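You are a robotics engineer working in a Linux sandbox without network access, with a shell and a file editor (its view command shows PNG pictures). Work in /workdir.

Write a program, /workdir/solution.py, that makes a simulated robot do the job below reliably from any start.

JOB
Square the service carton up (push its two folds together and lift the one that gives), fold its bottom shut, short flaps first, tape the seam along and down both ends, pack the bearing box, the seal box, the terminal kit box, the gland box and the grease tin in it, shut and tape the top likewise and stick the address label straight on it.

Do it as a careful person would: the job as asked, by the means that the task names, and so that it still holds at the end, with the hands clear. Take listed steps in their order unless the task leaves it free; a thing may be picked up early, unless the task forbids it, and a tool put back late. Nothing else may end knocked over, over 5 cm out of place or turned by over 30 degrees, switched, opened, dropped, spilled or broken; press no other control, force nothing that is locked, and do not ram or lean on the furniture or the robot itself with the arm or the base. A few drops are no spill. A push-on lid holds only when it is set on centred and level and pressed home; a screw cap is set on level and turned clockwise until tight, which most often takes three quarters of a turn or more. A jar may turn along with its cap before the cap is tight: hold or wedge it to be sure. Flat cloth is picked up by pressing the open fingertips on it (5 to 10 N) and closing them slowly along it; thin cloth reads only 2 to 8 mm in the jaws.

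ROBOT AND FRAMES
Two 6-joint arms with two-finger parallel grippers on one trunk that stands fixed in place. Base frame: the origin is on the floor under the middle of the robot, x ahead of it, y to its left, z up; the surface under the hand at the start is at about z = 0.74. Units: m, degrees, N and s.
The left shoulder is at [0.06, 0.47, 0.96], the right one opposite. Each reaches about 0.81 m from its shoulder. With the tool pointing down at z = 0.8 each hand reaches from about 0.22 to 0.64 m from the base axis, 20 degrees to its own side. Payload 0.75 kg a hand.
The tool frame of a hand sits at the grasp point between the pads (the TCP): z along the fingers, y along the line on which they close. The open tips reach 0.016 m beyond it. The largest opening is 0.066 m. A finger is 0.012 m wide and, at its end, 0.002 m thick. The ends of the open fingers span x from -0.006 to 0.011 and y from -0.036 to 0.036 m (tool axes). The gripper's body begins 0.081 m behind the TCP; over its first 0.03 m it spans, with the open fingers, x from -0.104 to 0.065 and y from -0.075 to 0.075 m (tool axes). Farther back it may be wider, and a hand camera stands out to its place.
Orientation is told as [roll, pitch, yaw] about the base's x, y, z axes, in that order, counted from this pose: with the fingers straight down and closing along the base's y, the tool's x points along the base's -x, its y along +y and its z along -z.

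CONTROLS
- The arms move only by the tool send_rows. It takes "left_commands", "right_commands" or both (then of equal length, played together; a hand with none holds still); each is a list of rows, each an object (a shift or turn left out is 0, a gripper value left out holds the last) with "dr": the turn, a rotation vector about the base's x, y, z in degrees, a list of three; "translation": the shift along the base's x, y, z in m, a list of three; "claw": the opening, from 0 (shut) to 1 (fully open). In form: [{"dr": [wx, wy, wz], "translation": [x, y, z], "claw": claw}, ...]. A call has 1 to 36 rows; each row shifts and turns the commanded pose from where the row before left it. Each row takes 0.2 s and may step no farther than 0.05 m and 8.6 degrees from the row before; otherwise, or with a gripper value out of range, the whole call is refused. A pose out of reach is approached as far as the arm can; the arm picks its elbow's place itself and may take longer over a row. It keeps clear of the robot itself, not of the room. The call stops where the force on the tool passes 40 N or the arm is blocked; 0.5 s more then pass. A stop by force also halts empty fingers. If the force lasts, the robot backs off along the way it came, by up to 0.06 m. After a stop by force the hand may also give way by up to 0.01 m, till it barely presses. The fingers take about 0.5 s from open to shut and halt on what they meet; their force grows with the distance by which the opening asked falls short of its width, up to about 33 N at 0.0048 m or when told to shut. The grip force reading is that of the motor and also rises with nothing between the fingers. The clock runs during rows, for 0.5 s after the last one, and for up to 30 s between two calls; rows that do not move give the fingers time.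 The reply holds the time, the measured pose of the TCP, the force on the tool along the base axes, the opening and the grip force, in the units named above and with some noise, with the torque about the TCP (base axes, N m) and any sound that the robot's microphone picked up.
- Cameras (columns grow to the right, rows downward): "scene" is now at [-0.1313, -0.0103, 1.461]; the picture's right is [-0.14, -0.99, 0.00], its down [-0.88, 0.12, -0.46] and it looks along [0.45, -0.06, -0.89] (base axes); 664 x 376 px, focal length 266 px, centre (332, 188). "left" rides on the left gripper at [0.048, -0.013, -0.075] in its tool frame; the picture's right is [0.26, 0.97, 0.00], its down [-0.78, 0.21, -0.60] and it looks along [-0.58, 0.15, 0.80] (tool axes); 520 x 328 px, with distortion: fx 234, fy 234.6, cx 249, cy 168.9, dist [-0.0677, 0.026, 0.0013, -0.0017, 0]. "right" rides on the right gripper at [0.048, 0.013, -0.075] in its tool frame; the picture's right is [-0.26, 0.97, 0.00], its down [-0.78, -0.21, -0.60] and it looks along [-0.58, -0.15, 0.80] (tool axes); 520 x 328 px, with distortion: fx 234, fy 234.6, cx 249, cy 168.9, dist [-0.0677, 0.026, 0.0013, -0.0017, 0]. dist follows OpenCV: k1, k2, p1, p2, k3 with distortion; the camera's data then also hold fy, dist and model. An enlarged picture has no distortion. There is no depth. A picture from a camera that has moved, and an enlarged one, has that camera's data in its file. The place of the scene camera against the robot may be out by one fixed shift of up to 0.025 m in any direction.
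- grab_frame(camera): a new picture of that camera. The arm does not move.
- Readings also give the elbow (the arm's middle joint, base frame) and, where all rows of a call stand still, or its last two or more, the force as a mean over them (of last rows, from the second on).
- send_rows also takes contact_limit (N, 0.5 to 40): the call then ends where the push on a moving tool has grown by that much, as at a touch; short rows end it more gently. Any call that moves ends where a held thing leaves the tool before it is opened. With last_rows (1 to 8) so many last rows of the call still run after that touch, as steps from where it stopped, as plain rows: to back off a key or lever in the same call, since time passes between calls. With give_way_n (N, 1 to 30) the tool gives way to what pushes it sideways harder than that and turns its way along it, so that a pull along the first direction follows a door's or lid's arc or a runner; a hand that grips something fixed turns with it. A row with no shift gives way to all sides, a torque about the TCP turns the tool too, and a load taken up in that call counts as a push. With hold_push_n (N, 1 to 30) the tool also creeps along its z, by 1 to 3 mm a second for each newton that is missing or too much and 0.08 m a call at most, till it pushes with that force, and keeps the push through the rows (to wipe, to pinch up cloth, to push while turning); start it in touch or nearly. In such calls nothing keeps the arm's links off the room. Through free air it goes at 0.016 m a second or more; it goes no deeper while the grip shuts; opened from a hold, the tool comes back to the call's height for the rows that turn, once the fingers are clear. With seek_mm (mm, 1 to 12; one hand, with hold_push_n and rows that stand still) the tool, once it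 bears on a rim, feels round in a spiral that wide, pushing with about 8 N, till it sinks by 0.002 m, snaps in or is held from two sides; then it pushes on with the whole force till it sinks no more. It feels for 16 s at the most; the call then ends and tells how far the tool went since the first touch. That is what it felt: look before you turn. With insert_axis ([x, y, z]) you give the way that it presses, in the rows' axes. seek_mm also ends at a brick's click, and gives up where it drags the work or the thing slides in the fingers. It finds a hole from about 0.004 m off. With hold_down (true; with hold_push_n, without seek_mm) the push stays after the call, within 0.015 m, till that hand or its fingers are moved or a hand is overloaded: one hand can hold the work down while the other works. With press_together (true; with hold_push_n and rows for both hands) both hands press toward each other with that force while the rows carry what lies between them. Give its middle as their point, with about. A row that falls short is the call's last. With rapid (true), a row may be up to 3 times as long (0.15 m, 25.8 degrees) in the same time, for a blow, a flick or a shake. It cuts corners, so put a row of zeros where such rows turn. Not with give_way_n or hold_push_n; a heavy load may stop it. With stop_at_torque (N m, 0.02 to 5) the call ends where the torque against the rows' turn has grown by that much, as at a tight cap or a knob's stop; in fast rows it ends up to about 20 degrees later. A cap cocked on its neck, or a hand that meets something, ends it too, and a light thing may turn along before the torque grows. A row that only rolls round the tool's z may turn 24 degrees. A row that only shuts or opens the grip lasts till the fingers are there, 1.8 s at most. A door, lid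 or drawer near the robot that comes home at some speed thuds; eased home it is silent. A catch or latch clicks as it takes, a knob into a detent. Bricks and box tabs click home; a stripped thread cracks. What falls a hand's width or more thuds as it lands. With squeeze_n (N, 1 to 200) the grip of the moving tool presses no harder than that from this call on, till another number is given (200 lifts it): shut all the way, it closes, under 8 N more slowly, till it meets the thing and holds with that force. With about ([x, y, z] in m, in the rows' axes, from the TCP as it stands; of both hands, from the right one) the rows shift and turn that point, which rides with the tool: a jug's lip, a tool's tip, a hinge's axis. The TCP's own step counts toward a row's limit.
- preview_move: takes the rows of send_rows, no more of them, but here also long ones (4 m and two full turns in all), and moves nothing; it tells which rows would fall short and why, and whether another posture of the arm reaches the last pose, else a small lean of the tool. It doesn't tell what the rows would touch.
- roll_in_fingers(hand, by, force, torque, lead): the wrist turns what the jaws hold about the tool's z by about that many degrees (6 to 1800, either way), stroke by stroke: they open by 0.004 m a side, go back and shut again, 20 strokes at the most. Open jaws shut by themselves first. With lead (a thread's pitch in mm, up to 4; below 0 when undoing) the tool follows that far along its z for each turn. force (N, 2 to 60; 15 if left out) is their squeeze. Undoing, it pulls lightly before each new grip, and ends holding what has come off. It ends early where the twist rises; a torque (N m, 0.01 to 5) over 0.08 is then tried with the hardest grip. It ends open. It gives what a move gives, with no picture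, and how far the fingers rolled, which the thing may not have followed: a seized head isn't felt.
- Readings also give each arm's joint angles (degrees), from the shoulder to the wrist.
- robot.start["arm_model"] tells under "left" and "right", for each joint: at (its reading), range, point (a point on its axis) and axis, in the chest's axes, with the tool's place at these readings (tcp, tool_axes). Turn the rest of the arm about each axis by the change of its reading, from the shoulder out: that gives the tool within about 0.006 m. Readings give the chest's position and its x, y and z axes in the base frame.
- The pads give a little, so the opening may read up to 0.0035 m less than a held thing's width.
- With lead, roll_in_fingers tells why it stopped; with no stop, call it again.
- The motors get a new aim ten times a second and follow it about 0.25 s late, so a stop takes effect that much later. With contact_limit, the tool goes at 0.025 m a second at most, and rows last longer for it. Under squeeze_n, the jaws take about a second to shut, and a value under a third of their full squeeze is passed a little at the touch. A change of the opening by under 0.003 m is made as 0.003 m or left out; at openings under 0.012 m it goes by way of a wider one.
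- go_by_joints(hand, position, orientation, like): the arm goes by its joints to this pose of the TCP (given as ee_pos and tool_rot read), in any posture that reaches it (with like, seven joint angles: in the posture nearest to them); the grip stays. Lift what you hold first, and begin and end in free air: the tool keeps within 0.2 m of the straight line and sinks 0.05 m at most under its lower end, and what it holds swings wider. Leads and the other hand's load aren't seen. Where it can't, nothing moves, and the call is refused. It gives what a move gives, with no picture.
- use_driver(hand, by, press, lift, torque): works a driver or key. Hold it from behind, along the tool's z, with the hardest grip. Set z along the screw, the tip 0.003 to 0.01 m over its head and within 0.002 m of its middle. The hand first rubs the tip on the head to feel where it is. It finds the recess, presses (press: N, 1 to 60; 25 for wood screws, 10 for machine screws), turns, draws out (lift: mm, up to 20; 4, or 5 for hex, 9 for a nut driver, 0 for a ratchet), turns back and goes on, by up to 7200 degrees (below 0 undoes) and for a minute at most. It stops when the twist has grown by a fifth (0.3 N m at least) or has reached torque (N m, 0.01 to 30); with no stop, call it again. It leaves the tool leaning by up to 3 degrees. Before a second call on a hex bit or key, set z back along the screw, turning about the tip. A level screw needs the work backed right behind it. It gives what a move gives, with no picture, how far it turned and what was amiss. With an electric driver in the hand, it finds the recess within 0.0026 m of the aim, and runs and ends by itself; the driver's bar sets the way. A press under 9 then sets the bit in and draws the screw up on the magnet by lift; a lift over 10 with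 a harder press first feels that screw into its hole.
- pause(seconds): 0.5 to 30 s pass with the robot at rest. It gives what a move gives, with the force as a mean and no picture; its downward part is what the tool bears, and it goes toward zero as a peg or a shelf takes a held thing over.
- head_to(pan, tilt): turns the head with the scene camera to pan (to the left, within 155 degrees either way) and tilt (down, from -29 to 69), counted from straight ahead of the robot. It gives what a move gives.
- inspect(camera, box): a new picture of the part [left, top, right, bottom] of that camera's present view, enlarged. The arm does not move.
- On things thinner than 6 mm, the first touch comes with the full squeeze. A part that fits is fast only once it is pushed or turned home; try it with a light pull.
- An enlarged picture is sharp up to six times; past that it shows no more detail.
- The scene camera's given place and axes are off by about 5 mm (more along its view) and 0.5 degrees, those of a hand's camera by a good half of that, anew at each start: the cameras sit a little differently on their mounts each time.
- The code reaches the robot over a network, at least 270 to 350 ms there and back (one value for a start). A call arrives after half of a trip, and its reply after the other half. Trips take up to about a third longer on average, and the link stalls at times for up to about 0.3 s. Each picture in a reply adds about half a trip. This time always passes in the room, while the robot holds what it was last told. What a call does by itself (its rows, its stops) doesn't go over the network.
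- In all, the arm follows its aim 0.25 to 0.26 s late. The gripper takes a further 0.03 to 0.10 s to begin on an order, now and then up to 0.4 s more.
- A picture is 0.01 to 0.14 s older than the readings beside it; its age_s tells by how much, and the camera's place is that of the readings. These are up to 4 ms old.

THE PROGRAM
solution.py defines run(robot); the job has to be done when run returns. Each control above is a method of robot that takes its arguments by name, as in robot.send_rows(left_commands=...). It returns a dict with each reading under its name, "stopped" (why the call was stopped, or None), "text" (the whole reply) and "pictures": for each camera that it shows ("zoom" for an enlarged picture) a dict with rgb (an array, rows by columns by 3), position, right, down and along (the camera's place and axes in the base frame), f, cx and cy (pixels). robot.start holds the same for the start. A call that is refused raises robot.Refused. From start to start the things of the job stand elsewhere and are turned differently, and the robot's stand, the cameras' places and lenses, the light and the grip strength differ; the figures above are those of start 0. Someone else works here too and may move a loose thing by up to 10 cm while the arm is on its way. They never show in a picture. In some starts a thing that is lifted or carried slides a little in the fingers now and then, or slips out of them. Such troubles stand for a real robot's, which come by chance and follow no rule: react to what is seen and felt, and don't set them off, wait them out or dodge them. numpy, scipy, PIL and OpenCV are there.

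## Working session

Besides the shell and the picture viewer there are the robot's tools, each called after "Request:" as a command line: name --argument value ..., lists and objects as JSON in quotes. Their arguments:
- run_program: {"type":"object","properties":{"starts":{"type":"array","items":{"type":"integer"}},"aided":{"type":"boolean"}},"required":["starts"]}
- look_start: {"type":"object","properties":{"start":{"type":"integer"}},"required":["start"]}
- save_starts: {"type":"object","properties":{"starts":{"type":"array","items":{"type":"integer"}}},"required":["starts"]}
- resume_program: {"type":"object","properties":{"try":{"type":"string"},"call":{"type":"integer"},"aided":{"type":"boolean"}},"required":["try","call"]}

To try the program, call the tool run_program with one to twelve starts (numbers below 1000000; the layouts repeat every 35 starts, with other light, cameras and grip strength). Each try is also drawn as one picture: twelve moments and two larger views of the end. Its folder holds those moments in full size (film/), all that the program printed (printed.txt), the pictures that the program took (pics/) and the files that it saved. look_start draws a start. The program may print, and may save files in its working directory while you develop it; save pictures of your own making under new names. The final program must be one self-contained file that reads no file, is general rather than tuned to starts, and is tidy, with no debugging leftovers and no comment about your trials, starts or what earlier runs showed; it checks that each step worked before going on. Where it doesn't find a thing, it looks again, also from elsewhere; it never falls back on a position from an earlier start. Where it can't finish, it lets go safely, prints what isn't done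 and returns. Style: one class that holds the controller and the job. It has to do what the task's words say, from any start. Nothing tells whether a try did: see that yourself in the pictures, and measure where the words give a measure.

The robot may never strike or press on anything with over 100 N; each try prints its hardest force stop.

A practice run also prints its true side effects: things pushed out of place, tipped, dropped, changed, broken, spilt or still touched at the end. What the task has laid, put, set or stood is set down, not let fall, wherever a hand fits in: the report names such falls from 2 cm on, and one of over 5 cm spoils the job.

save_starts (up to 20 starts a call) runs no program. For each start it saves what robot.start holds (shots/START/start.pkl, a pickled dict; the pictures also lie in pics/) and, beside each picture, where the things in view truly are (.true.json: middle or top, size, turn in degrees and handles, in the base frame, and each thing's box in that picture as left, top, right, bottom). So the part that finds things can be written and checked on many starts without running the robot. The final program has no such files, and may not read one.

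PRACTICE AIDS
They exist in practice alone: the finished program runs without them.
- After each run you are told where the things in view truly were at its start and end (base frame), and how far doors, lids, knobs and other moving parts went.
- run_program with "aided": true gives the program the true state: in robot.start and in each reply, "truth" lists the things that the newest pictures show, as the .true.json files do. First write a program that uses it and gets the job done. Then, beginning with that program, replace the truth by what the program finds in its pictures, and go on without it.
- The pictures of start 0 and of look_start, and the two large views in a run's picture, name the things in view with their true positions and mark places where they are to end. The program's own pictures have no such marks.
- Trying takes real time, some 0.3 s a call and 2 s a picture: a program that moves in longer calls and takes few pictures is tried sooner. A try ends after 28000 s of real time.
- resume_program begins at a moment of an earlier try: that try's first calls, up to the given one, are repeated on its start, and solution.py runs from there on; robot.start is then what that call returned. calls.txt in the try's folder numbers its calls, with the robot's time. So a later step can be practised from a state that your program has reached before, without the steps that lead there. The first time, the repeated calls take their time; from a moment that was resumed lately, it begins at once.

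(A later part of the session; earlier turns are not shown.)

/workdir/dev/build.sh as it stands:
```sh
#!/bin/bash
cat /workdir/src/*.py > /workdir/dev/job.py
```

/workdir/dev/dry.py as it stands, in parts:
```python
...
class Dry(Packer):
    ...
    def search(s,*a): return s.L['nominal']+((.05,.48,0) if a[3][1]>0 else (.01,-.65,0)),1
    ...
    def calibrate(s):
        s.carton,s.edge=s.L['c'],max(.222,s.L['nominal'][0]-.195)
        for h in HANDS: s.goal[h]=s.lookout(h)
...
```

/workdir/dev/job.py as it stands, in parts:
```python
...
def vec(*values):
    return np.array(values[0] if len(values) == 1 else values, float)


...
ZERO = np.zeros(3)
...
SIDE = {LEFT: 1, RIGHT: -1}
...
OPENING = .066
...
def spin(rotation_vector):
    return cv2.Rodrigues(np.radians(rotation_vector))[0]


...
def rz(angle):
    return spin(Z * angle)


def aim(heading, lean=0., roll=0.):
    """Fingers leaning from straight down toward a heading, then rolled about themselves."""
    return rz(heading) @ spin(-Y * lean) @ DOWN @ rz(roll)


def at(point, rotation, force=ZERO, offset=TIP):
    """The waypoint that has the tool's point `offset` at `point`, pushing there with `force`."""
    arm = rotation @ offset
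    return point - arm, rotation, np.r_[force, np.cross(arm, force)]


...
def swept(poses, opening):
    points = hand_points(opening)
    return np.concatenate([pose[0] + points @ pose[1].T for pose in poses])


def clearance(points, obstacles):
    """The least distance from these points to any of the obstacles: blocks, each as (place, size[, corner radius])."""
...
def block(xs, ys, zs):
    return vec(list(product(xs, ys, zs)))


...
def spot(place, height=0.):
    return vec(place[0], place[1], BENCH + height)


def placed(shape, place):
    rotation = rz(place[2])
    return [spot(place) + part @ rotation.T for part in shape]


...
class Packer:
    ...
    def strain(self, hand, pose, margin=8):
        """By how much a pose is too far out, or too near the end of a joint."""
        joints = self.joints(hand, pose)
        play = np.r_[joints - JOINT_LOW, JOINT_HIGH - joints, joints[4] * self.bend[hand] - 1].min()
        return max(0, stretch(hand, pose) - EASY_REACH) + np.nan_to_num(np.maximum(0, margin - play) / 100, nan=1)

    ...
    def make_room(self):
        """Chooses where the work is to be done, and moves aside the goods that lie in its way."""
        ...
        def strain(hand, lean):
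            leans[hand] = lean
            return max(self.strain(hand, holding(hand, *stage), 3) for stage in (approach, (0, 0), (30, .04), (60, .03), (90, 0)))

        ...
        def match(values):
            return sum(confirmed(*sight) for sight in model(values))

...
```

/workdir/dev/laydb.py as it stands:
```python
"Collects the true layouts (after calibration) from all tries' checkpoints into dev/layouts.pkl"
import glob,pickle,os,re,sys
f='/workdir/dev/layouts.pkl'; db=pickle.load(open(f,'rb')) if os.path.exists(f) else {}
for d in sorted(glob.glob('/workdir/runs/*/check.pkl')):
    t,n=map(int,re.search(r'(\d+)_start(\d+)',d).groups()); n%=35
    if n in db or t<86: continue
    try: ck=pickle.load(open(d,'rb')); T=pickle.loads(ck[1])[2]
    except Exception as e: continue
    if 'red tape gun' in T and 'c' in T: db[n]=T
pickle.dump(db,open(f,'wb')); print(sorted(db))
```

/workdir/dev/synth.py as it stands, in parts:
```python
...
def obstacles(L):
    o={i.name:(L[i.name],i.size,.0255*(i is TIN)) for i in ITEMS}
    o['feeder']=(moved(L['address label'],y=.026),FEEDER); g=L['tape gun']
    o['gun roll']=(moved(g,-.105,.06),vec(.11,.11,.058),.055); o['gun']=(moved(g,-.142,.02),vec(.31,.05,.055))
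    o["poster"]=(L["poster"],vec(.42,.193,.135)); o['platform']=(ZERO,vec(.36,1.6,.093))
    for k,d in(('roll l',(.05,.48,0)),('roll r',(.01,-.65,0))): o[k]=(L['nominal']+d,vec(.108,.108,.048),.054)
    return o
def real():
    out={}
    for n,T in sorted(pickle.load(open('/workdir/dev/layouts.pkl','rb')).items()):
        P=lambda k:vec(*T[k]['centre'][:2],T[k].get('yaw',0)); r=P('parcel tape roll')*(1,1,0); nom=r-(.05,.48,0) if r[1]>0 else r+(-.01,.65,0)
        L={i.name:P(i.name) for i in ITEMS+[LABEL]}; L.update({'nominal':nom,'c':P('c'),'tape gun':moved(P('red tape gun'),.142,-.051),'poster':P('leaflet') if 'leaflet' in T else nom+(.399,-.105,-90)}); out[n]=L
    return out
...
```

```bash
cd /workdir && python3 dev/laydb.py >/dev/null; python3 - <<'E'
import glob,re,collections,numpy as np
S=collections.defaultdict(list)
for f in glob.glob('runs/11[2-7]_*/dbg.txt')+glob.glob('runs/12*/dbg.txt'):
    step=''
    for l in open(f):
        m=re.search(r'STEP (\d+) (\w+)',l)
        if m: step='%02d %s'%(int(m[1]),m[2])
        m=re.match(r'\[\d+\] carton \[.*?\] \[(.*?)\]',l)
        if m:
            v=[float(x[:-1])/1e3 if x.endswith('m') else float(x) for x in m[1].split()]
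            if len(v)>1: S[step].append(sorted(v)[1])
for k in sorted(S): print(k,len(S[k]),np.round(sorted(S[k])[:4],2),np.median(S[k]).round(2))
E
cat > /tmp/g2.py <<'E'
import sys; sys.path.insert(0,'/workdir/dev')
from dry import *
L=synth.real()[33]; s=Dry(L); s.check=False; s.calibrate(); s.make_room(); print(s.site,s.edge,s.said)
def pinching(place, height, roll, gap=0., push=13.):
    turn = rz(place[2])
    return [at(spot(place, height) + turn @ Y * SIDE[hand] * (.089 + gap), turn @ spin(Y * roll) @ aim(-90 * SIDE[hand], 52, -90 * SIDE[hand]), ZERO, vec(0, -SIDE[hand] * OPENING / 2, .016)) for hand in HANDS]
xs = s.site[0], max(.41, s.edge + .13)
for y in np.arange(-.08,.051,.01):
    poses = [pose for x, roll in zip(xs, (-48, 42)) for pose in pinching(vec(x, y, 0), .12, roll, .02)]
    P=swept(poses,OPENING); C=placed([block(np.linspace(-.17,.17,15),np.linspace(-.095,.095,7),[0])],vec(xs[1],y,0))[0]
    print('%.2f'%y,{k:round(c*1e3) for k,o in s.obstacles.items() if (c:=clearance(P,[o]))<.03},{k:round(c*1e3) for k,o in s.obstacles.items() if (c:=clearance(C,[o]))<.04},[round(s.strain(h,p),3) for h,p in zip(HANDS*2,poses)])
E
python3 /tmp/g2.py
```

```text
01 make_room 19 [0.88 0.89 0.89 0.9 ] 0.95
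02 square_up 31 [0.37 0.47 0.48 0.49] 0.56
03 make_room 2 [0.48 0.52] 0.5
04 stand_up 29 [0.46 0.51 0.53 0.55] 0.65
05 fold_short_bottom_flaps 29 [0.53 0.56 0.57 0.59] 0.66
06 turn_lengthwise 40 [0.51 0.51 0.53 0.56] 0.69
07 fold_long_flaps 29 [0.46 0.54 0.6  0.62] 0.73
08 hold_flaps 37 [0.35 0.37 0.38 0.39] 0.47
12 check_tape 32 [0.32 0.6  0.62 0.63] 0.69
13 lay_on_end 28 [0.16 0.34 0.47 0.5 ] 0.55
14 stand_on_bottom 30 [0.12 0.23 0.26 0.3 ] 0.67
16 pack_bearings 30 [0.65 0.7  0.72 0.73] 0.8
17 pack_seals 26 [0.71 0.74 0.74 0.77] 0.81
18 pack_terminals 29 [0.7  0.74 0.76 0.76] 0.82
19 pack_glands 30 [0.55 0.63 0.75 0.79] 0.83
20 pack_tin 30 [0.52 0.52 0.54 0.54] 0.63
21 close_front_flap 50 [0.52 0.56 0.56 0.57] 0.63
22 fold_short_top_flaps 25 [0.54 0.6  0.6  0.6 ] 0.69
23 turn_back 25 [0.55 0.56 0.58 0.58] 0.67
24 fold_long_flaps 25 [0.63 0.69 0.69 0.7 ] 0.77
25 hold_flaps 33 [0.38 0.41 0.42 0.42] 0.49
29 check_tape 28 [0.16 0.16 0.64 0.69] 0.75
31 stick_label 23 [0.73 0.74 0.74 0.74] 0.77
[  0.35  -0.03 -28.  ] 0.222 []
-0.08 {'roll on the gun': 26, 'tape gun': 18} {'grease tin': 5, 'roll on the gun': 4} [np.float64(0.0), np.float64(0.0), np.float64(0.0), np.float64(0.0)]
-0.07 {'roll on the gun': 18, 'tape gun': 9} {'grease tin': 15, 'roll on the gun': 14} [np.float64(0.0), np.float64(0.0), np.float64(0.0), np.float64(0.0)]
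-0.06 {'roll on the gun': 9, 'tape gun': 9} {'grease tin': 25, 'roll on the gun': 23} [np.float64(0.0), np.float64(0.0), np.float64(0.0), np.float64(0.0)]
-0.05 {'roll on the gun': 6, 'tape gun': 9} {'grease tin': 35, 'roll on the gun': 33} [np.float64(0.0), np.float64(0.0), np.float64(0.0), np.float64(0.0)]
-0.04 {'roll on the gun': 6, 'tape gun': 9} {} [np.float64(0.0), np.float64(0.0), np.float64(0.0), np.float64(0.0)]
-0.03 {'roll on the gun': 6, 'tape gun': 9} {} [np.float64(0.0), np.float64(0.0), np.float64(0.0), np.float64(0.0)]
-0.02 {'roll on the gun': 6, 'tape gun': 9} {} [np.float64(0.0), np.float64(0.0), np.float64(0.0), np.float64(0.0)]
-0.01 {'roll on the gun': 6, 'tape gun': 9} {} [np.float64(0.0), np.float64(0.0), np.float64(0.0), np.float64(0.0)]
-0.00 {'roll on the gun': 6, 'tape gun': 12} {} [np.float64(0.0), np.float64(0.0), np.float64(0.0), np.float64(0.0)]
0.01 {'address label': 24, 'roll on the gun': 6, 'tape gun': 22} {} [np.float64(0.0), np.float64(0.0), np.float64(0.0), np.float64(0.0)]
0.02 {'address label': 14, 'roll on the gun': 6, 'tape gun': 30} {} [np.float64(0.0), np.float64(0.0), np.float64(0.0), np.float64(0.0)]
0.03 {'address label': 10, 'roll on the gun': 6, 'tape gun': 30} {} [np.float64(0.0), np.float64(0.0), np.float64(0.0), np.float64(0.0)]
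0.04 {'address label': 10, 'roll on the gun': 6, 'tape gun': 30} {} [np.float64(0.0), np.float64(0.0), np.float64(0.0), np.float64(0.0)]
0.05 {'address label': 10, 'roll on the gun': 6, 'tape gun': 30} {} [np.float64(0.0), np.float64(0.0), np.float64(0.0), np.float64(0.0)]
```

```bash
cd /workdir && grep -n "shares\[1\]" -B3 -A9 src/30_erect.py | cut -c1-170; grep -n "self.carton, self.slant = upright" -B4 -A8 src/30_erect.py | cut -c1-170; grep -l -E "carton .*\[(1|2|30)[0-9]+m " runs/11[2-7]_*/dbg.txt | head -3; for f in runs/11[2-7]_*/dbg.txt; do sed -n '/STEP 14/,/STEP 15/p' $f | grep -c "\] carton" | tr '\n' ' '; done
```

```text
56-                                     np.r_[.02, .02, 6, doubt, SCENE_DOUBT.ravel() * .4], pixels)
57-            shares = sorted(confirmed(*sight) for sight in model(values))
58-            self.drawn('carton', [sight[0] for sight in model(values)], model(values)[0][1], values[:-6], shares)  #dev
59:            if shares[1] > .35:
60-                self.carton, self.shape = values[:3], shape(values[3:-6])
61-                return values[3:-6]
62-            self.error['scene'] = scene_error
63-            self.carton = self.search(self.look('scene'), shape(guess), tan, self.carton, (.2, .2),
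64-                                      self.carton[2] + np.arange(-40, 41, 4))[0]
65-        raise Trouble('the carton is not seen as it should be')
66-
67-    def find_again(self):
68-        self.find_carton(lambda _: self.shape, [], [])
322-        self.note('stood', self.opening(LEFT), self.opening(RIGHT))  #dev
323-        both((90, -.005), speed=.04)
324-        self.grip(.5, *HANDS)
325-        both((90, .01, .03), (90, .03, .045))
326:        self.carton, self.slant = upright, 0
327-
328-    def stand_up(self):
329-        """Stands the open carton bottom up on its top flaps."""
330-        self.tip_up(ON_ITS_SIDE, vec(max(self.site[0] - .015, self.edge + .1), self.site[1] + .015, -90), 62, .04, 40)
331-        self.find_standing(-15, 0)
332-
333-    def fold_short_flaps(self, deepest):
334-        """Folds both at once, and holds them far past square until their creases have set."""
runs/112_start15/dbg.txt
runs/112_start17/dbg.txt
runs/112_start18/dbg.txt
2 0 0 1 2 1 1 2 0 1 1 1 1 1 1 0 1 1 0 1 1 1 1 1 1 1 1 2 1 1 
```

```bash
cd /workdir && wc -l src/*.py && sed -n 1,140p src/50_pack.py
```

```text
   427 src/00_head.py
   196 src/10_arms.py
   200 src/20_eyes.py
   438 src/30_erect.py
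   227 src/40_tape.py
   402 src/50_pack.py
    21 src/60_close.py
    99 src/70_label.py
    73 src/90_run.py
  2083 total

    # ---- Turning over and packing ----

    def lay_on_end(self):
        """Pinches the carton between one fingertip of each hand, turns it straight and rolls it onto its far end."""
        def pinching(place, height, roll, gap=0., push=13.):
            turn = rz(place[2])
            return [at(spot(place, height) + turn @ Y * SIDE[hand] * (.089 + gap),
                       turn @ spin(Y * roll) @ aim(-90 * SIDE[hand], 52, -90 * SIDE[hand]),
                       turn @ Y * -SIDE[hand] * push * (gap == 0), vec(0, -SIDE[hand] * OPENING / 2, .016)) for hand in HANDS]

        def both(*stages, **options):
            self.move(*map(list, zip(*(pinching(*stage) for stage in stages))), **options)

        def carry(end, first, last):
            start, middle = self.carton, .1235      # standing or lying, the height of its centre of mass
            top = middle + .01 + (last - first) * .0006
            self.travel(*pinching(start, .23, first, .03), claw=1)
            both((start, middle, first, .02), speed=.1)
            self.settle(*HANDS)
            both((start, middle, first, 0, 0), (start, middle, first), rows=4, speed=.04)
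            both((start, top, first), (end, top, first), speed=.06, turning=20)
            self.note('lifted')  #dev
            both(*((end, top, roll) for roll in np.linspace(first, last, 10)), turning=20)
            both((end, middle + .012, last), speed=.06)
            both((end, middle - .003, last), speed=.02)
            self.note('down')  #dev
            both((end, middle, last, 0, 0), (end, middle + .005, last, .02), (end, .23, last * .5, .03), rows=3, speed=.1)
            self.carton = end

        def cost(y):
            poses = [pose for x, roll in zip(xs, (-48, 42)) for pose in pinching(vec(x, y, 0), .12, roll, .02)]
            return self.crowding(swept(poses, OPENING), .015) + abs(y - SITE[1]) / 5

        xs = self.site[0], max(.41, self.edge + .13)
        y = min(np.arange(-.08, .011, .01), key=cost)
        carry(vec(xs[0], y, 0), 0, 0)
        carry(vec(xs[1], y, 0), -48, 42)
        self.carton = self.carton + (-.028, 0, -90)
        self.find_carton(lambda _: lying_carton(ON_ITS_END), [], [])

    def stand_on_bottom(self):
        self.tip_up(ON_ITS_END, vec(max(self.site[0] - .01, self.edge + .09), self.site[1], -90), 68, .025, 30)
        self.carton, self.rim = self.carton * (1, 1, 0), RIM_ON_BOTTOM
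        self.find_standing(0, -10, 8)

    def by_flap(self, hand, angle=0., radius=.059, press=0.):
        """The waypoint from which a hand grips the long top flap on its side."""
        rotation = spin(X * SIDE[hand] * angle) @ aim(0, 20 * (hand == LEFT))
        return shifted(self.on_flap(Y * SIDE[hand], angle, rotation, radius, 0, aside=X * -.02 * SIDE[hand]), force=-Z * press)

    def grip_long_flaps(self, *hands):
        def by_flaps(radius, lift=0.):
            return {hand: shifted(self.by_flap(hand, angles[hand], radius), Z * abs(angles[hand]) * lift) for hand in hands}

        angles = {LEFT: self.flaps[3], RIGHT: self.flaps[2]}
        self.travel(**by_flaps(.12, .001), claw=.6)
        self.move(**by_flaps(.12))
        self.settle(*hands)
        for radius in (.1, .076, .059):
            self.move(**by_flaps(radius), speed=.06)
            if min(self.lag(hand)[2] for hand in hands) < -.007:
                raise Trouble('a finger has landed on a long flap')
        self.settle(*hands)
        self.grip(0, *hands)
        self.note('gripped', self.opening(LEFT), self.opening(RIGHT))  #dev
        return angles

    def take_long_flaps(self):
        angles = self.grip_long_flaps(*HANDS)
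        self.move(*([self.by_flap(hand, angles[hand] * share) for share in (2 / 3, 1 / 3, 0)] for hand in HANDS), turning=20)

    def slide_to(self, place):
        start = self.carton
        stages = []
        for share in np.linspace(0, 1, 9)[1:]:
            self.carton = start + (place - start) * share
            stages.append([self.by_flap(hand) for hand in HANDS])
        self.move(*map(list, zip(*stages)), speed=.04, turning=15)
        self.note('slid')  #dev

    def bend_front_flap(self, angles, seconds):
        self.move(self.by_flap(LEFT, press=4), [self.by_flap(RIGHT, angle) for angle in angles], turning=20)
        self.call('pause', seconds=seconds)
        self.note('bent')  #dev

    def leave_long_flaps(self, front=0, hands=HANDS):
        angles = {LEFT: 0, RIGHT: front}
        self.move(**{hand: self.by_flap(hand, angles[hand]) for hand in hands}, turning=20)
        self.grip(.6, *hands)
        self.move(**{hand: self.by_flap(hand, angles[hand], .12) for hand in hands}, speed=.1)
        self.shift(**{hand: Z * abs(angles[hand]) * .001 for hand in hands})

    def packing_place(self):
        """Where the left hand reaches all of the carton's floor."""
        return vec(self.site[0], -.01, 25)

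    def open_front_flap(self):
        """Slides the carton to where it is packed, and bends the front flap out of the left hand's way.

        The right hand keeps its hold on that flap, to steady the carton.
        """
        for hand in HANDS:
            self.survey(hand, [])
        outline = block(np.linspace(-.124, .124, 9), np.linspace(-.13, .089, 8), [0])
        place = self.free_places(self.packing_place(), outline, .025, self.obstacles.values(),
                                 self.site[0] + np.arange(0, .03, .01), np.arange(-.06, .07, .01))[0]
        self.log('packing site', place)  #dev
        self.take_long_flaps()
        self.slide_to(place)
        self.bend_front_flap(np.arange(0, -76, -15), 10)
        self.bend_front_flap([AJAR], 1)
        self.leave_long_flaps(hands=[LEFT])
        self.settle(RIGHT)

    def above(self, hand, waypoint, height=.97):
        """Over a waypoint, high enough to clear the carton, and as much nearer to the shoulder as that takes."""
        raised = shifted(waypoint, Z * max(0, height - lowest(waypoint)))
        inward = unit((shoulder(hand) - raised[0]) * (1, 1, 0))
        return next(pose for pose in (shifted(raised, inward * step / 100) for step in range(80)) if stretch(hand, pose) < .55)

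    def in_the_way(self, item):
        return [obstacle for name, obstacle in self.obstacles.items() if name != item.name] + [self.bulk()]

    def grasp_pose(self, item, place, grasp, back=0.):
        heading, slant = rz(place[2] + grasp.turn), spin(X * grasp.roll) @ aim(0, grasp.lean)
        return at(spot(place, item.size[2] - .016 - abs(grasp.roll) * .0001) + heading @ (X * grasp.slide - slant[:, 2] * back),
                  heading @ rz(grasp.skew) @ slant)

    def best_grasp(self, hand, item, place, leans, askew=False):
        """The reachable grasp with most room for the hand, and that room."""
        obstacles, points = self.in_the_way(item), hand_points(item.size[0] + .01)
        turns = range(90, 450, 15 if item is TIN else 90 if item is BEARINGS else 180)
        options = [(-1, -1, None)]
        slants = ((0, 0), (-20, 0), (20, 0), (0, -20), (0, 20)) if askew else [(0, 0)]
        for turn, lean, slant, slide in product(turns, leans, slants, (-.012, 0, .012) if askew else [0]):
            grasp = Grasp(turn, lean, *slant, slide)
            poses = [self.grasp_pose(item, place, grasp, back) for back in (0, .045)]
            way = poses + [self.above(hand, poses[1])]
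            if all(self.reachable(hand, pose) for pose in way) and np.ptp([self.joints(hand, pose) for pose in way], 0).max() < 80:
```

```bash
cd /workdir && sed -n 1,110p src/30_erect.py && sed -n 270,340p src/30_erect.py
```

```text
    # ---- The carton ----

    def on_carton(self, point, rotation, force=ZERO, offset=TIP):
        """A waypoint given in the carton's axes."""
        turn = rz(self.carton[2])
        return at(spot(self.carton) + turn @ point, turn @ rotation, turn @ force, offset)

    def on_flap(self, wall, angle, rotation, radius=.06, gap=.005, push=0., aside=ZERO, offset=TIP):
        """A waypoint off the outer face of an upper flap that is folded in by `angle`."""
        c, s = cos_sin(angle)
        normal = wall * c + Z * s
        point = crease(wall, self.rim) + (Z * c - wall * s) * radius + normal * gap + aside
        return self.on_carton(point, rotation, -normal * push, offset)

    def carton_point(self, hand, offset=TIP):
        """Where a point of the tool is, in the carton's axes."""
        point, rotation = self.pose(hand)
        return (point + rotation @ offset - spot(self.carton)) @ rz(self.carton[2])

    def stretched(self, hand):
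        return shifted(self.true_pose(hand, vec(0, -27, 140, 0, 12 * self.bend[hand], 0)))

    def lookout(self, hand):
        if self.bend[hand] < 0:
            return self.stretched(hand)
        return facing(hand, vec(.27, .33 * SIDE[hand], 1.17), spot(self.site, .08))

    def park(self, *hands):
        self.travel(**{hand: self.lookout(hand) for hand in hands or HANDS}, claw=1)
        for hand in sorted(self.jolted.intersection(hands or HANDS)):
            self.restart_arm(hand, self.lookout(hand))

    def flip_wrist(self, hand):
        self.travel(**{hand: self.stretched(hand)})
        self.bend[hand] *= -1
        self.restart_arm(hand, self.stretched(hand))

    def find_carton(self, shape, guess, doubt, hands=HANDS):
        """Updates the carton's place from the lookouts, and gives the values that set its shape.

        The hands' cameras are the surer ones, so the scene camera's error is tuned along with it.
        """
        def model(values):
            self.error['scene'] = values[-6:].reshape(2, 3)
            outline = placed(shape(values[3:-6]), values)
            return [(self.corrected(view), outline, WARM) for view in views]

        self.park(*hands)
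        scene_error = self.error['scene']
        for reach in (20, 35):
            views = [self.snap('scene', self.zoom_box(spot(self.carton, .1), .22)), *map(self.snap, hands)]
            values = self.carton
            for pixels in (reach, 20):      # a fit from afar finds the place, but may leave the shape amiss
                values = fit_outline(model, np.r_[values[:3], guess, scene_error.ravel()],
                                     np.r_[.02, .02, 6, doubt, SCENE_DOUBT.ravel() * .4], pixels)
            shares = sorted(confirmed(*sight) for sight in model(values))
            self.drawn('carton', [sight[0] for sight in model(values)], model(values)[0][1], values[:-6], shares)  #dev
            if shares[1] > .35:
                self.carton, self.shape = values[:3], shape(values[3:-6])
                return values[3:-6]
            self.error['scene'] = scene_error
            self.carton = self.search(self.look('scene'), shape(guess), tan, self.carton, (.2, .2),
                                      self.carton[2] + np.arange(-40, 41, 4))[0]
        raise Trouble('the carton is not seen as it should be')

    def find_again(self):
        self.find_carton(lambda _: self.shape, [], [])

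    def find_standing(self, short, long, doubt=12, hands=HANDS):
        self.flaps = self.find_carton(lambda flaps: standing_carton(self.rim, flaps),
                                      np.r_[short, short, np.broadcast_to(long, 2)], [doubt] * 4, hands)

    def bulk(self):
        """The carton as an obstacle."""
        corners = np.concatenate(self.shape)
        return moved(self.carton, *(corners.min(0) + corners.max(0))[:2] / 2), np.r_[np.ptp(corners, axis=0)[:2], corners[:, 2].max()]

    def lies_flat(self):
        return self.bulk()[1][2] < .02

    def find_flat(self):
        self.overview = self.snap('scene')
        place, match = self.search(self.corrected(self.overview), flat_carton(), tan, vec(.45, 0), (.35, .6),
                                   range(-135, -44, 3), .004)
        self.log('flat', place, match)  #dev
        if match < .4:
            raise Trouble('the flat carton is not in sight')
        return place

    def find_edge(self):
        """The bench's front edge, where its light top ends."""
        view, xs = self.corrected(self.overview), np.arange(.37, .19, -.004)
        rows = sample(view['rgb'], project(view, block(xs, np.arange(-.55, .55, .01), [BENCH]).reshape(len(xs), -1, 3)))
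        light = np.nanpercentile(rows.mean(2), 60, axis=1)
        return next((x for x, here in zip(xs, light) if here < .85 * light[0]), xs[-1])

    def calibrate(self):
        """Learns the arms' and the cameras' errors from pictures of the flat carton."""
        for hand in HANDS:
            self.restart_arm(hand, at(vec(.25, .45 * SIDE[hand], 1.08), aim(-30 * SIDE[hand], 15)))
        self.call('head_to', pan=0, tilt=55)
        place = self.find_flat()
        middle = placed([vec([[.085, 0, .01]])], place)[0][0]
        views = [self.snap('scene', self.zoom_box(middle, .2))]
        for hand in HANDS:
            for pose in self.calibration_poses(hand, middle):
                self.travel(**{hand: pose}, claw=1, rest=3)
                views.append(self.snap(hand))
            self.park(hand)
        self.call('pause', seconds=5)
        self.note('over')  #dev
        self.move(right=[corner(angle) for angle in (127, 117, 107, 97)], speed=.06)
        self.shift(right=u * .02 + Z * .03)
        self.shift(right=u * .06 + Z * .05)
        self.carton = moved(self.carton, self.slide)
        self.slant, = self.find_carton(lambda slant: lying_carton(ON_ITS_SIDE, *slant), [8], [10])
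        if abs(self.slant) > 30:
            raise Trouble('the carton has not stayed open')

    def tip_up(self, half, upright, lean, above, spread):
        """Takes the lying carton by the two upright flaps that point at the robot, and stands it on its far end.

        The hands lean by `lean`, or less if their reach asks for it, and grip `above` the middle. They spread the flaps
        on the way, to spare the wrists.
        """
        start, leans = self.carton, {}

        def holding(hand, tip, lift=0., back=0., slant=0.):
            c, s = cos_sin(tip)
            along, body = spin(Y * slant) @ Z, spin(-X * tip)
            flap, toward = (spin(along * SIDE[hand] * -np.interp(tip, (30, 80), (first, spread))) @ -Y
                            for first in (0, 7 * (hand == LEFT)))
            fingers = -toward * cos_sin(leans[hand])[1] - along * cos_sin(leans[hand])[0]
            across = unit(np.cross(along, fingers))
            point = vec((.002 - half[0]) * SIDE[hand], .09 - half[1], 0) + flap * .059 + along * above - fingers * back
            middle = vec(np.radians(slant) * half[2], 0, half[2] * c + half[1] * s + lift)
            place = start + (upright - start) * (min(1, tip / 35), min(1, tip / 35), tip / 90)
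            return at(spot(place) + rz(place[2]) @ (middle + body @ point),
                      rz(place[2]) @ body @ np.c_[np.cross(across, fingers), across, fingers])

        def both(*stages, **options):
            self.move(*([holding(hand, *stage) for stage in stages] for hand in HANDS), **options)

        def strain(hand, lean):
            leans[hand] = lean
            return max(self.strain(hand, holding(hand, *stage), 3) for stage in (approach, (0, 0), (30, .04), (60, .03), (90, 0)))

        approach = 0, .03, .07, self.slant
        leans = {hand: min(lean - vec(0, 6, 12, 18), key=lambda other: strain(hand, other)) for hand in HANDS}
        self.log('leans', leans)  #dev
        self.travel(*(holding(hand, *approach) for hand in HANDS), claw=.8)
        both((0, 0, .06, self.slant))
        self.settle(*HANDS)
        both((0, 0, 0, self.slant), speed=.06)
        self.settle(*HANDS)
        self.grip(0, *HANDS)
        self.note('gripped', self.opening(LEFT), self.opening(RIGHT))  #dev
        self.load = dict.fromkeys(HANDS, (.6, ZERO))
        both((0, .04), speed=.08)
        both((15, .04), (30, .04), (45, .04), (60, .03), (75, .025), (90, .02), turning=30)
        self.load = dict.fromkeys(HANDS, (0, ZERO))
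        self.note('stood', self.opening(LEFT), self.opening(RIGHT))  #dev
        both((90, -.005), speed=.04)
        self.grip(.5, *HANDS)
        both((90, .01, .03), (90, .03, .045))
        self.carton, self.slant = upright, 0

    def stand_up(self):
        """Stands the open carton bottom up on its top flaps."""
        self.tip_up(ON_ITS_SIDE, vec(max(self.site[0] - .015, self.edge + .1), self.site[1] + .015, -90), 62, .04, 40)
        self.find_standing(-15, 0)

    def fold_short_flaps(self, deepest):
        """Folds both at once, and holds them far past square until their creases have set."""
        def flaps(angle, push=0.):
            lean = np.interp(angle, (0, 60, 90, 145), (8, 20, 28, 18))
            radius = np.interp(angle, (-45, -20, 0, 30, 60), (.095, .072, .06, .056, .054))     # keeps the carton down
            return [self.on_flap(-X * SIDE[hand], angle, aim(90 - 90 * SIDE[hand], lean), radius, push=push) for hand in HANDS]

        self.travel(*(shifted(waypoint, Z * .06) for waypoint in flaps(-45)), claw=1)
```

```bash
cd /workdir && sed -n 140,402p src/50_pack.py | head -120; cat src/90_run.py; grep -n "def crowding" -A14 src/*.py; grep -n "FOOTPRINT" src/*.py; grep -n "def survey_tools" -A40 src/*.py; grep -n "def take_gun" -A45 src/*.py
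```

```text
            if all(self.reachable(hand, pose) for pose in way) and np.ptp([self.joints(hand, pose) for pose in way], 0).max() < 80:
                cloud = np.concatenate([pose[0] + points @ pose[1].T for pose in poses])
                room = min(clearance(cloud, obstacles), cloud[:, 2].min() - BENCH, .01)
                strain = (abs(lean - leans[0]) / 2 + abs(slide) * 1000 + abs(self.joints(hand, poses[0])[5]) / 30
                          + (abs(grasp.skew) + 2 * abs(grasp.roll)) * (1 + 2 * self.missed.count((item.name, *slant))))
                options.append((room - strain / 10000, room, grasp))
        return max(options)[1:]

    def packing_grasp(self, hand, item, place):
        return self.best_grasp(hand, item, place, item.lean + vec(0, -4, 4, 8))

    def hover(self, hand, item, waypoint):
        """Brings a hand to a waypoint over an item and gives the item's place, as seen from there."""
        self.travel(**{hand: self.above(hand, waypoint)}, claw=1)
        self.move(**{hand: waypoint}, rest=3)
        place, match = self.locate_print(self.look(hand), item, self.places[item.name])
        self.log('over', item.name, place, match, self.thing(item.name))  #dev
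        if match < .65:
            raise Trouble(f'the {item.name} is not where it was')
        self.working_point[hand], self.places[item.name] = TIP, place
        return place

    def pick_up(self, hand, item, grasp):
        place, width = self.hover(hand, item, self.grasp_pose(item, self.places[item.name], grasp, .045)), item.size[0]
        self.move(**{hand: self.grasp_pose(item, place, grasp, .024)}, speed=.06,
                  claw=1 if grasp.skew or grasp.roll else min(1, (width + .012) / OPENING))
        self.settle(hand)
        for back in (.01, 0):
            self.move(**{hand: self.grasp_pose(item, place, grasp, back)}, speed=.04)
            if self.lag(hand)[2] < -.005:
                self.missed.append((item.name, grasp.skew, grasp.roll))
                raise Trouble(f'the fingers do not get down beside the {item.name}')
        self.settle(hand, rounds=1)
        self.grip(0, hand)
        self.note('gripped', self.opening(hand), at=spot(place), radius=.1)  #dev
        if not -.006 < self.opening(hand) - width < (.009 if grasp.skew or grasp.roll else .004):
            self.missed.append((item.name, grasp.skew, grasp.roll))
            raise Trouble(f'the {item.name} is not in the fingers')
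        grasp = grasp._replace(skew=grasp.skew * (self.opening(hand) > width + .003))
        point, rotation = self.grasp_pose(item, place, grasp)[:2]
        self.in_hand = (spot(place, item.size[2]) - point) @ rotation, rotation.T @ rz(place[2])
        self.load[hand], self.picked_at[hand] = (1, ZERO), self.goal[hand]
        self.shift(**{hand: Z * .05}, speed=.06)
        self.move(**{hand: self.above(hand, self.goal[hand])})
        return grasp

    def measure_held(self, hand, item):
        """Sees how the item sits in the fingers."""
        view, (point, rotation), (origin, axes) = self.look(hand), self.pose(hand), self.in_hand

        def held(values):
            return values[:3] + spin(values[3:]) @ origin, spin(values[3:]) @ axes

        values, match = fit_print(view, item, lambda values: (point + rotation @ held(values)[0], rotation @ held(values)[1]),
                                  vec(.004, .002, .003, 4, 6, 3))
        self.log('held', values, match, self.opening(hand), self.thing(item.name))  #dev
        if match > .7:
            self.in_hand = held(values)
        elif self.opening(hand) < item.size[0] - .01:
            raise Trouble(f'the {item.name} has slipped out of the fingers')

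    def set_down(self, hand, item, routes, floor=0., slide=0.):
        """Lowers the item from the end of one route after another until it reaches the floor, and lets go of it.

        Before that it may slide it along the carton's seam, which pushes its neighbour up.
        """
        def lands(lag):
            self.feel(hand, step=.005, most=.08, lag=lag)
            point, rotation = self.pose(hand)
            height = (point + rotation @ self.middle_in_hand(item))[2] - item.size[2] / 2 - BENCH
            self.log('rests at', height)  #dev
            return height < floor + .011

        for route in routes:
            self.move(**{hand: route}, speed=.08)
            self.settle(hand)
            if lands(.0035) or lands(.007):     # the joints' friction can pass for a light touch
                break
        if slide:
            self.move(**{hand: [shifted(self.goal[hand], rz(self.carton[2]) @ vec(u, 0, .002)) for u in (0, slide)]}, speed=.02)
            self.settle(hand)
            self.feel(hand)
        if self.opening(hand) < item.size[0] - .01:
            raise Trouble(f'the {item.name} has slipped out of the fingers')
        self.load[hand], self.picked_at[hand] = (0, ZERO), None
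        self.grip(min(1, (item.size[0] + .01) / OPENING), hand)

    def put_item_back(self, hand):
        self.move(**{hand: [shifted(self.goal[hand], Z * .03), self.above(hand, self.goal[hand])]}, speed=.08)
        self.travel(**{hand: self.above(hand, self.picked_at[hand])})
        self.move(**{hand: [shifted(self.picked_at[hand], Z * up) for up in (.05, .015)]}, speed=.08)
        self.feel(hand)
        self.note('set', at=self.goal[hand][0], radius=.12)  #dev

    def middle_in_hand(self, item):
        return self.in_hand[0] - self.in_hand[1][:, 2] * item.size[2] / 2

    def drag_out(self, hand, item):
        """Draws an item that cannot be grasped where it lies into the open, under the shut fingertips."""
        def on_top(place, slant, height=0.):
            return at(spot(place, item.size[2] + height), aim(*slant), -Z * 4 * (height == 0))

        def hand_room(places, slant):
            poses = [on_top(place, slant, height) for place in places for height in (0, .05)]
            return min(clearance(swept(poses, 0), obstacles), .01) - max(self.strain(hand, pose) for pose in poses)

        def merit(end):
            way = np.linspace(start, end, 6)[1:]
            gap = clearance(np.concatenate([placed([base], place)[0] for place in way]), obstacles)
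            return (3 * min(gap, hand_room(way, slant), end[0] - self.edge - .05, .005) - np.linalg.norm(end - start) / 50
                    + max(self.best_grasp(hand, item, end, (20, 10, 0, 30))[0], -.02 - stretch(hand, on_top(end, slant)) / 20))

        start, obstacles = self.places[item.name], self.in_the_way(item)
        base = block(*(np.linspace(-.5, .5, 5) * item.size[axis] for axis in (0, 1)), [0])
        slant = max(product(bearing(spot(start) - shoulder(hand)) + vec(0, -20, 20, -45, 45), range(15, 66, 5)),
                    key=lambda slant: hand_room([start], slant))
        way = max((rz(heading) @ X * length for heading, length in product(range(0, 360, 20), (.04, .07, .1, .13, .16))),
                  key=lambda way: merit(start + way))
        self.log('drag out', item.name, start, way, slant, hand_room([start], slant), merit(start + way))  #dev
        if hand_room([start], slant) < -.005:

    # ---- The job ----

    def withdraw(self, hand):
        """Opens a hand, after putting back what it holds, and brings it up to its lookout."""
        self.trim[hand], self.working_point[hand] = np.zeros(6), ZERO
        if self.load[hand][0] > 3 and self.opening(hand) > .01:
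            self.move(right=self.above(hand, self.goal[hand]))
            self.put_gun_back()
        if self.picked_at[hand] and self.opening(hand) > .03:
            with suppress(Trouble):
                self.put_item_back(hand)
        self.load[hand], self.picked_at[hand] = (0, ZERO), None
        self.goal[hand] = shifted(self.pose(hand))
        self.grip(min(1, self.opening(hand) / OPENING + .2), hand)
        with suppress(Trouble):
            self.shift(**{hand: -self.goal[hand][1] @ Z * .03}, speed=.06)
        with suppress(Trouble):
            self.move(**{hand: self.above(hand, self.goal[hand], max(.97, BENCH + self.bulk()[1][2] + .02))}, speed=.1)
        if self.bend[hand] < 0:
            self.flip_wrist(hand)
        self.park(hand)

    def recover(self):
        for hand in HANDS:
            self.withdraw(hand)
        if self.carton is not None:
            self.find_again()

    def steps(self):
        """What is to be done, and the actions for it, which are begun anew if one of them does not work."""
        taping = self.hold_flaps, self.take_gun, self.tape_seam, self.put_gun_back, self.check_tape
        return [('find the carton', self.calibrate),
                ('square the carton up', self.make_room, self.square_up),
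                ('stand it bottom up', self.make_room, self.stand_up),
                ('fold the short bottom flaps', self.fold_short_bottom_flaps),
                ('turn it lengthwise', self.turn_lengthwise),
                ('fold the long bottom flaps', self.fold_long_flaps),
                ('tape the bottom', *taping),
                ('lay the carton on its end', self.lay_on_end),
                ('stand it on its bottom', self.stand_on_bottom),
                ('open it', self.open_front_flap),
                ('pack the bearing box', self.pack_bearings),
                ('pack the seal box', self.pack_seals),
                ('pack the terminal kit box', self.pack_terminals),
                ('pack the gland box', self.pack_glands),
                ('pack the grease tin', self.pack_tin),
                ('bend the front flap up again', self.close_front_flap),
                ('fold the short top flaps', self.fold_short_top_flaps),
                ('turn the carton back', self.turn_back),
                ('fold the long top flaps', self.fold_long_flaps),
                ('tape the top', *taping),
                ('stick the label on', self.take_label, self.stick_label)]

    def attempt(self, task, *actions):
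        """Tells whether the actions have worked. A picture that cannot be fitted at all ends them like any other trouble."""
        try:
            for action in actions:
                action()
        except (Trouble, ValueError, IndexError, StopIteration, cv2.error) as trouble:
            print(f'Trying to {task}: {trouble}.')
            return False
        return True

    def work(self):
        steps = self.steps()
        for done, (task, *actions) in enumerate(steps):
            if not (self.attempt(task, *actions) or any(self.attempt(task, self.recover, *actions) for _ in range(3))):
                for hand in HANDS:
                    self.attempt('let go', lambda: self.withdraw(hand))
                print('Not done:', '; '.join(step[0] for step in steps[done:]))
                return
        print('The carton is packed, taped and labelled.')
src/20_eyes.py:147:    def crowding(self, points, margin):
src/20_eyes.py-148-        """How far things come within this margin of the points; those that have to stay where they are count more."""
src/20_eyes.py-149-        goods = [item.name for hand in HANDS for item in GOODS[hand]]
src/20_eyes.py-150-        return sum(max(0, margin - clearance(points, [obstacle])) * (2 if name in goods else 6)
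src/20_eyes.py-151-                   for name, obstacle in self.obstacles.items())
src/20_eyes.py-152-
src/20_eyes.py-153-    def free_places(self, wanted, outline, margin, obstacles, xs, ys):
src/20_eyes.py-154-        """Places near the wanted one, those first that keep the outline's points this far from the obstacles."""
src/20_eyes.py-155-        def cost(place):
src/20_eyes.py-156-            gap = clearance(placed([outline], place)[0], obstacles)
src/20_eyes.py-157-            return np.linalg.norm(place - wanted) + 2 * max(0, margin - gap) + 20 * max(0, .008 - gap)
src/20_eyes.py-158-
src/20_eyes.py-159-        return sorted(block(xs, ys, wanted[2:]), key=cost)
src/20_eyes.py-160-
src/20_eyes.py-161-    def reach_over(self, hand, thing, waypoint):
src/00_head.py:204:FOOTPRINT = block(np.linspace(-.124, .124, 9), np.linspace(-.089, .089, 7), [0])
src/30_erect.py:193:            spaces = [(spot(self.site)[None], SWEEP), (placed([FOOTPRINT], self.taping_place())[0], .012)]
src/20_eyes.py:139:    def survey_tools(self, hand, view):
src/20_eyes.py-140-        place, match = self.search(view, SPARE_ROLL.patch, SPARE_ROLL.likeness, vec(.47, .57 * SIDE[hand] - .05), (.2, .2), [0])
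src/20_eyes.py-141-        if match > .4:
src/20_eyes.py-142-            self.obstacles[f'{hand} {SPARE_ROLL.name}'] = place, vec(.108, .108, .048), .054
src/20_eyes.py-143-        if hand == RIGHT and (place := self.find(GUN)) is not None:
src/20_eyes.py-144-            self.obstacles['roll on the gun'] = moved(place, -.105, .06), vec(.11, .11, .058), .055
src/20_eyes.py-145-            self.obstacles[GUN.name] = moved(place, -.142, .02), vec(.31, .05, .055)
src/20_eyes.py-146-
src/20_eyes.py-147-    def crowding(self, points, margin):
src/20_eyes.py-148-        """How far things come within this margin of the points; those that have to stay where they are count more."""
src/20_eyes.py-149-        goods = [item.name for hand in HANDS for item in GOODS[hand]]
src/20_eyes.py-150-        return sum(max(0, margin - clearance(points, [obstacle])) * (2 if name in goods else 6)
src/20_eyes.py-151-                   for name, obstacle in self.obstacles.items())
src/20_eyes.py-152-
src/20_eyes.py-153-    def free_places(self, wanted, outline, margin, obstacles, xs, ys):
src/20_eyes.py-154-        """Places near the wanted one, those first that keep the outline's points this far from the obstacles."""
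src/20_eyes.py-155-        def cost(place):
src/20_eyes.py-156-            gap = clearance(placed([outline], place)[0], obstacles)
src/20_eyes.py-157-            return np.linalg.norm(place - wanted) + 2 * max(0, margin - gap) + 20 * max(0, .008 - gap)
src/20_eyes.py-158-
src/20_eyes.py-159-        return sorted(block(xs, ys, wanted[2:]), key=cost)
src/20_eyes.py-160-
src/20_eyes.py-161-    def reach_over(self, hand, thing, waypoint):
src/20_eyes.py-162-        """Brings a hand to `waypoint(place)` over a thing and gives its place, as seen from there."""
src/20_eyes.py-163-        for _ in range(5):
src/20_eyes.py-164-            place = self.find(thing)
src/20_eyes.py-165-            if place is not None:
src/20_eyes.py-166-                self.travel(**{hand: waypoint(place)}, rest=3)
src/20_eyes.py-167-                view = self.look(hand)
src/20_eyes.py-168-                seen, share = self.locate(thing.outline, place, [view], thing.tint, doubt=(.008, .008, 4))
src/20_eyes.py-169-                self.drawn(thing.name, [view], placed(thing.outline, seen), seen, share)  #dev
src/20_eyes.py-170-                if share > .45:
src/20_eyes.py-171-                    return seen
src/20_eyes.py-172-            self.park(hand)
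src/20_eyes.py-173-        raise Trouble(f'the {thing.name} is not found')
src/20_eyes.py-174-
src/20_eyes.py-175-    def calibration_poses(self, hand, target, count=9):
src/20_eyes.py-176-        """Poses that show the target, with the joints set as differently as may be."""
src/20_eyes.py-177-        poses = [facing(hand, vec(x, target[1] + y * SIDE[hand], z), target, roll)
src/20_eyes.py-178-                 for x, y, z, roll in product((.24, .33, .42, .51), (-.1, .02, .14, .26), (1, 1.1, 1.18), range(0, 360, 45))]
src/20_eyes.py-179-        poses = [pose for pose in poses if self.reachable(hand, pose, 14) and lowest(pose) > .92
src/40_tape.py:63:    def take_gun(self):
src/40_tape.py-64-        """The wrist has to be bent back for taking it and forward for taping, or a joint would meet its end."""
src/40_tape.py-65-        self.free_gun()
src/40_tape.py-66-        self.flip_wrist(RIGHT)
src/40_tape.py-67-        place = self.reach_over(RIGHT, GUN, self.over_gun)
src/40_tape.py-68-        if self.room_at_gun(place) < -.012:
src/40_tape.py-69-            raise Trouble('the tape gun lies too near to the robot')
src/40_tape.py-70-        if self.gun_home is None or (self.gun_in_hand is None and np.linalg.norm(gun_shift(self.gun_home, place)) > .03):
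src/40_tape.py-71-            self.gun_home = place       # someone else has put it there, as it has not been lost from the hand
src/40_tape.py-72-        self.move(right=self.over_gun(place, .04), claw=.7)
src/40_tape.py-73-        self.settle(RIGHT)
src/40_tape.py-74-        self.move(right=self.over_gun(place, .001), speed=.05)
src/40_tape.py-75-        self.settle(RIGHT)
src/40_tape.py-76-        self.grip(0, RIGHT)
src/40_tape.py-77-        self.note('gun gripped', self.opening(RIGHT), at=spot(place))  #dev
src/40_tape.py-78-        if self.opening(RIGHT) < .015:
src/40_tape.py-79-            raise Trouble('the tape gun is not in the fingers')
src/40_tape.py-80-        self.gun_in_hand = -GUN_HOLD.T @ GUN_GRIP, GUN_HOLD.T
src/40_tape.py-81-        self.load[RIGHT] = 2, ZERO
src/40_tape.py-82-        *on_bench, upright = self.gun_raising(place)
src/40_tape.py-83-        self.move(right=on_bench, turning=25)
src/40_tape.py-84-        self.load[RIGHT] = 3.9, (GUN_CENTRE - GUN_GRIP) @ GUN_HOLD
src/40_tape.py-85-        self.move(right=upright, turning=25)
src/40_tape.py-86-        self.flip_wrist(RIGHT)
src/40_tape.py-87-        self.travel(right=self.with_gun(vec(.42, -.28, BENCH + .16), gun_rotation(self.carton[2], 90)), rest=3)
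src/40_tape.py-88-        self.measure_gun(GRIP_DOUBT)
src/40_tape.py-89-
src/40_tape.py-90-    def measure_gun(self, doubt=(.002, .0005, .001, .5, 3, 2)):
src/40_tape.py-91-        """Sees how the gun sits in the fingers, by its outline and by its hub, which is less green than the tape round it."""
src/40_tape.py-92-        view, (point, rotation), (origin, axes) = self.look(RIGHT), self.pose(RIGHT), self.gun_in_hand
src/40_tape.py-93-
src/40_tape.py-94-        def model(values):
src/40_tape.py-95-            turned = axes @ spin(values[3:])
src/40_tape.py-96-            self.gun_in_hand = origin + axes @ (GUN_GRIP + values[:3]) - turned @ GUN_GRIP, turned
src/40_tape.py-97-            return [(view, [point + (self.gun_in_hand[0] + part @ turned.T) @ rotation.T for part in shape], tint)
src/40_tape.py-98-                    for shape, tint in ((GUN.outline, WARM), (GUN_HUB, -Y))]
src/40_tape.py-99-
src/40_tape.py-100-        def match(values):
src/40_tape.py-101-            return sum(confirmed(*sight) for sight in model(values))
src/40_tape.py-102-
src/40_tape.py-103-        values = fit_outline(model, np.zeros(6), vec(doubt), 45)
src/40_tape.py-104-        if match(values) < .7:
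src/40_tape.py-105-            slid = max((fit_outline(model, np.r_[by, 0, by[2] * 500, 0], vec(GRIP_DOUBT), 45)
src/40_tape.py-106-                        for by in block((0, .012, .025), [0], (0, -.012, -.025))), key=match)
src/40_tape.py-107-            values = slid if match(slid) > match(values) + .3 else values
src/40_tape.py-108-        unseen = match(values) < .4
```

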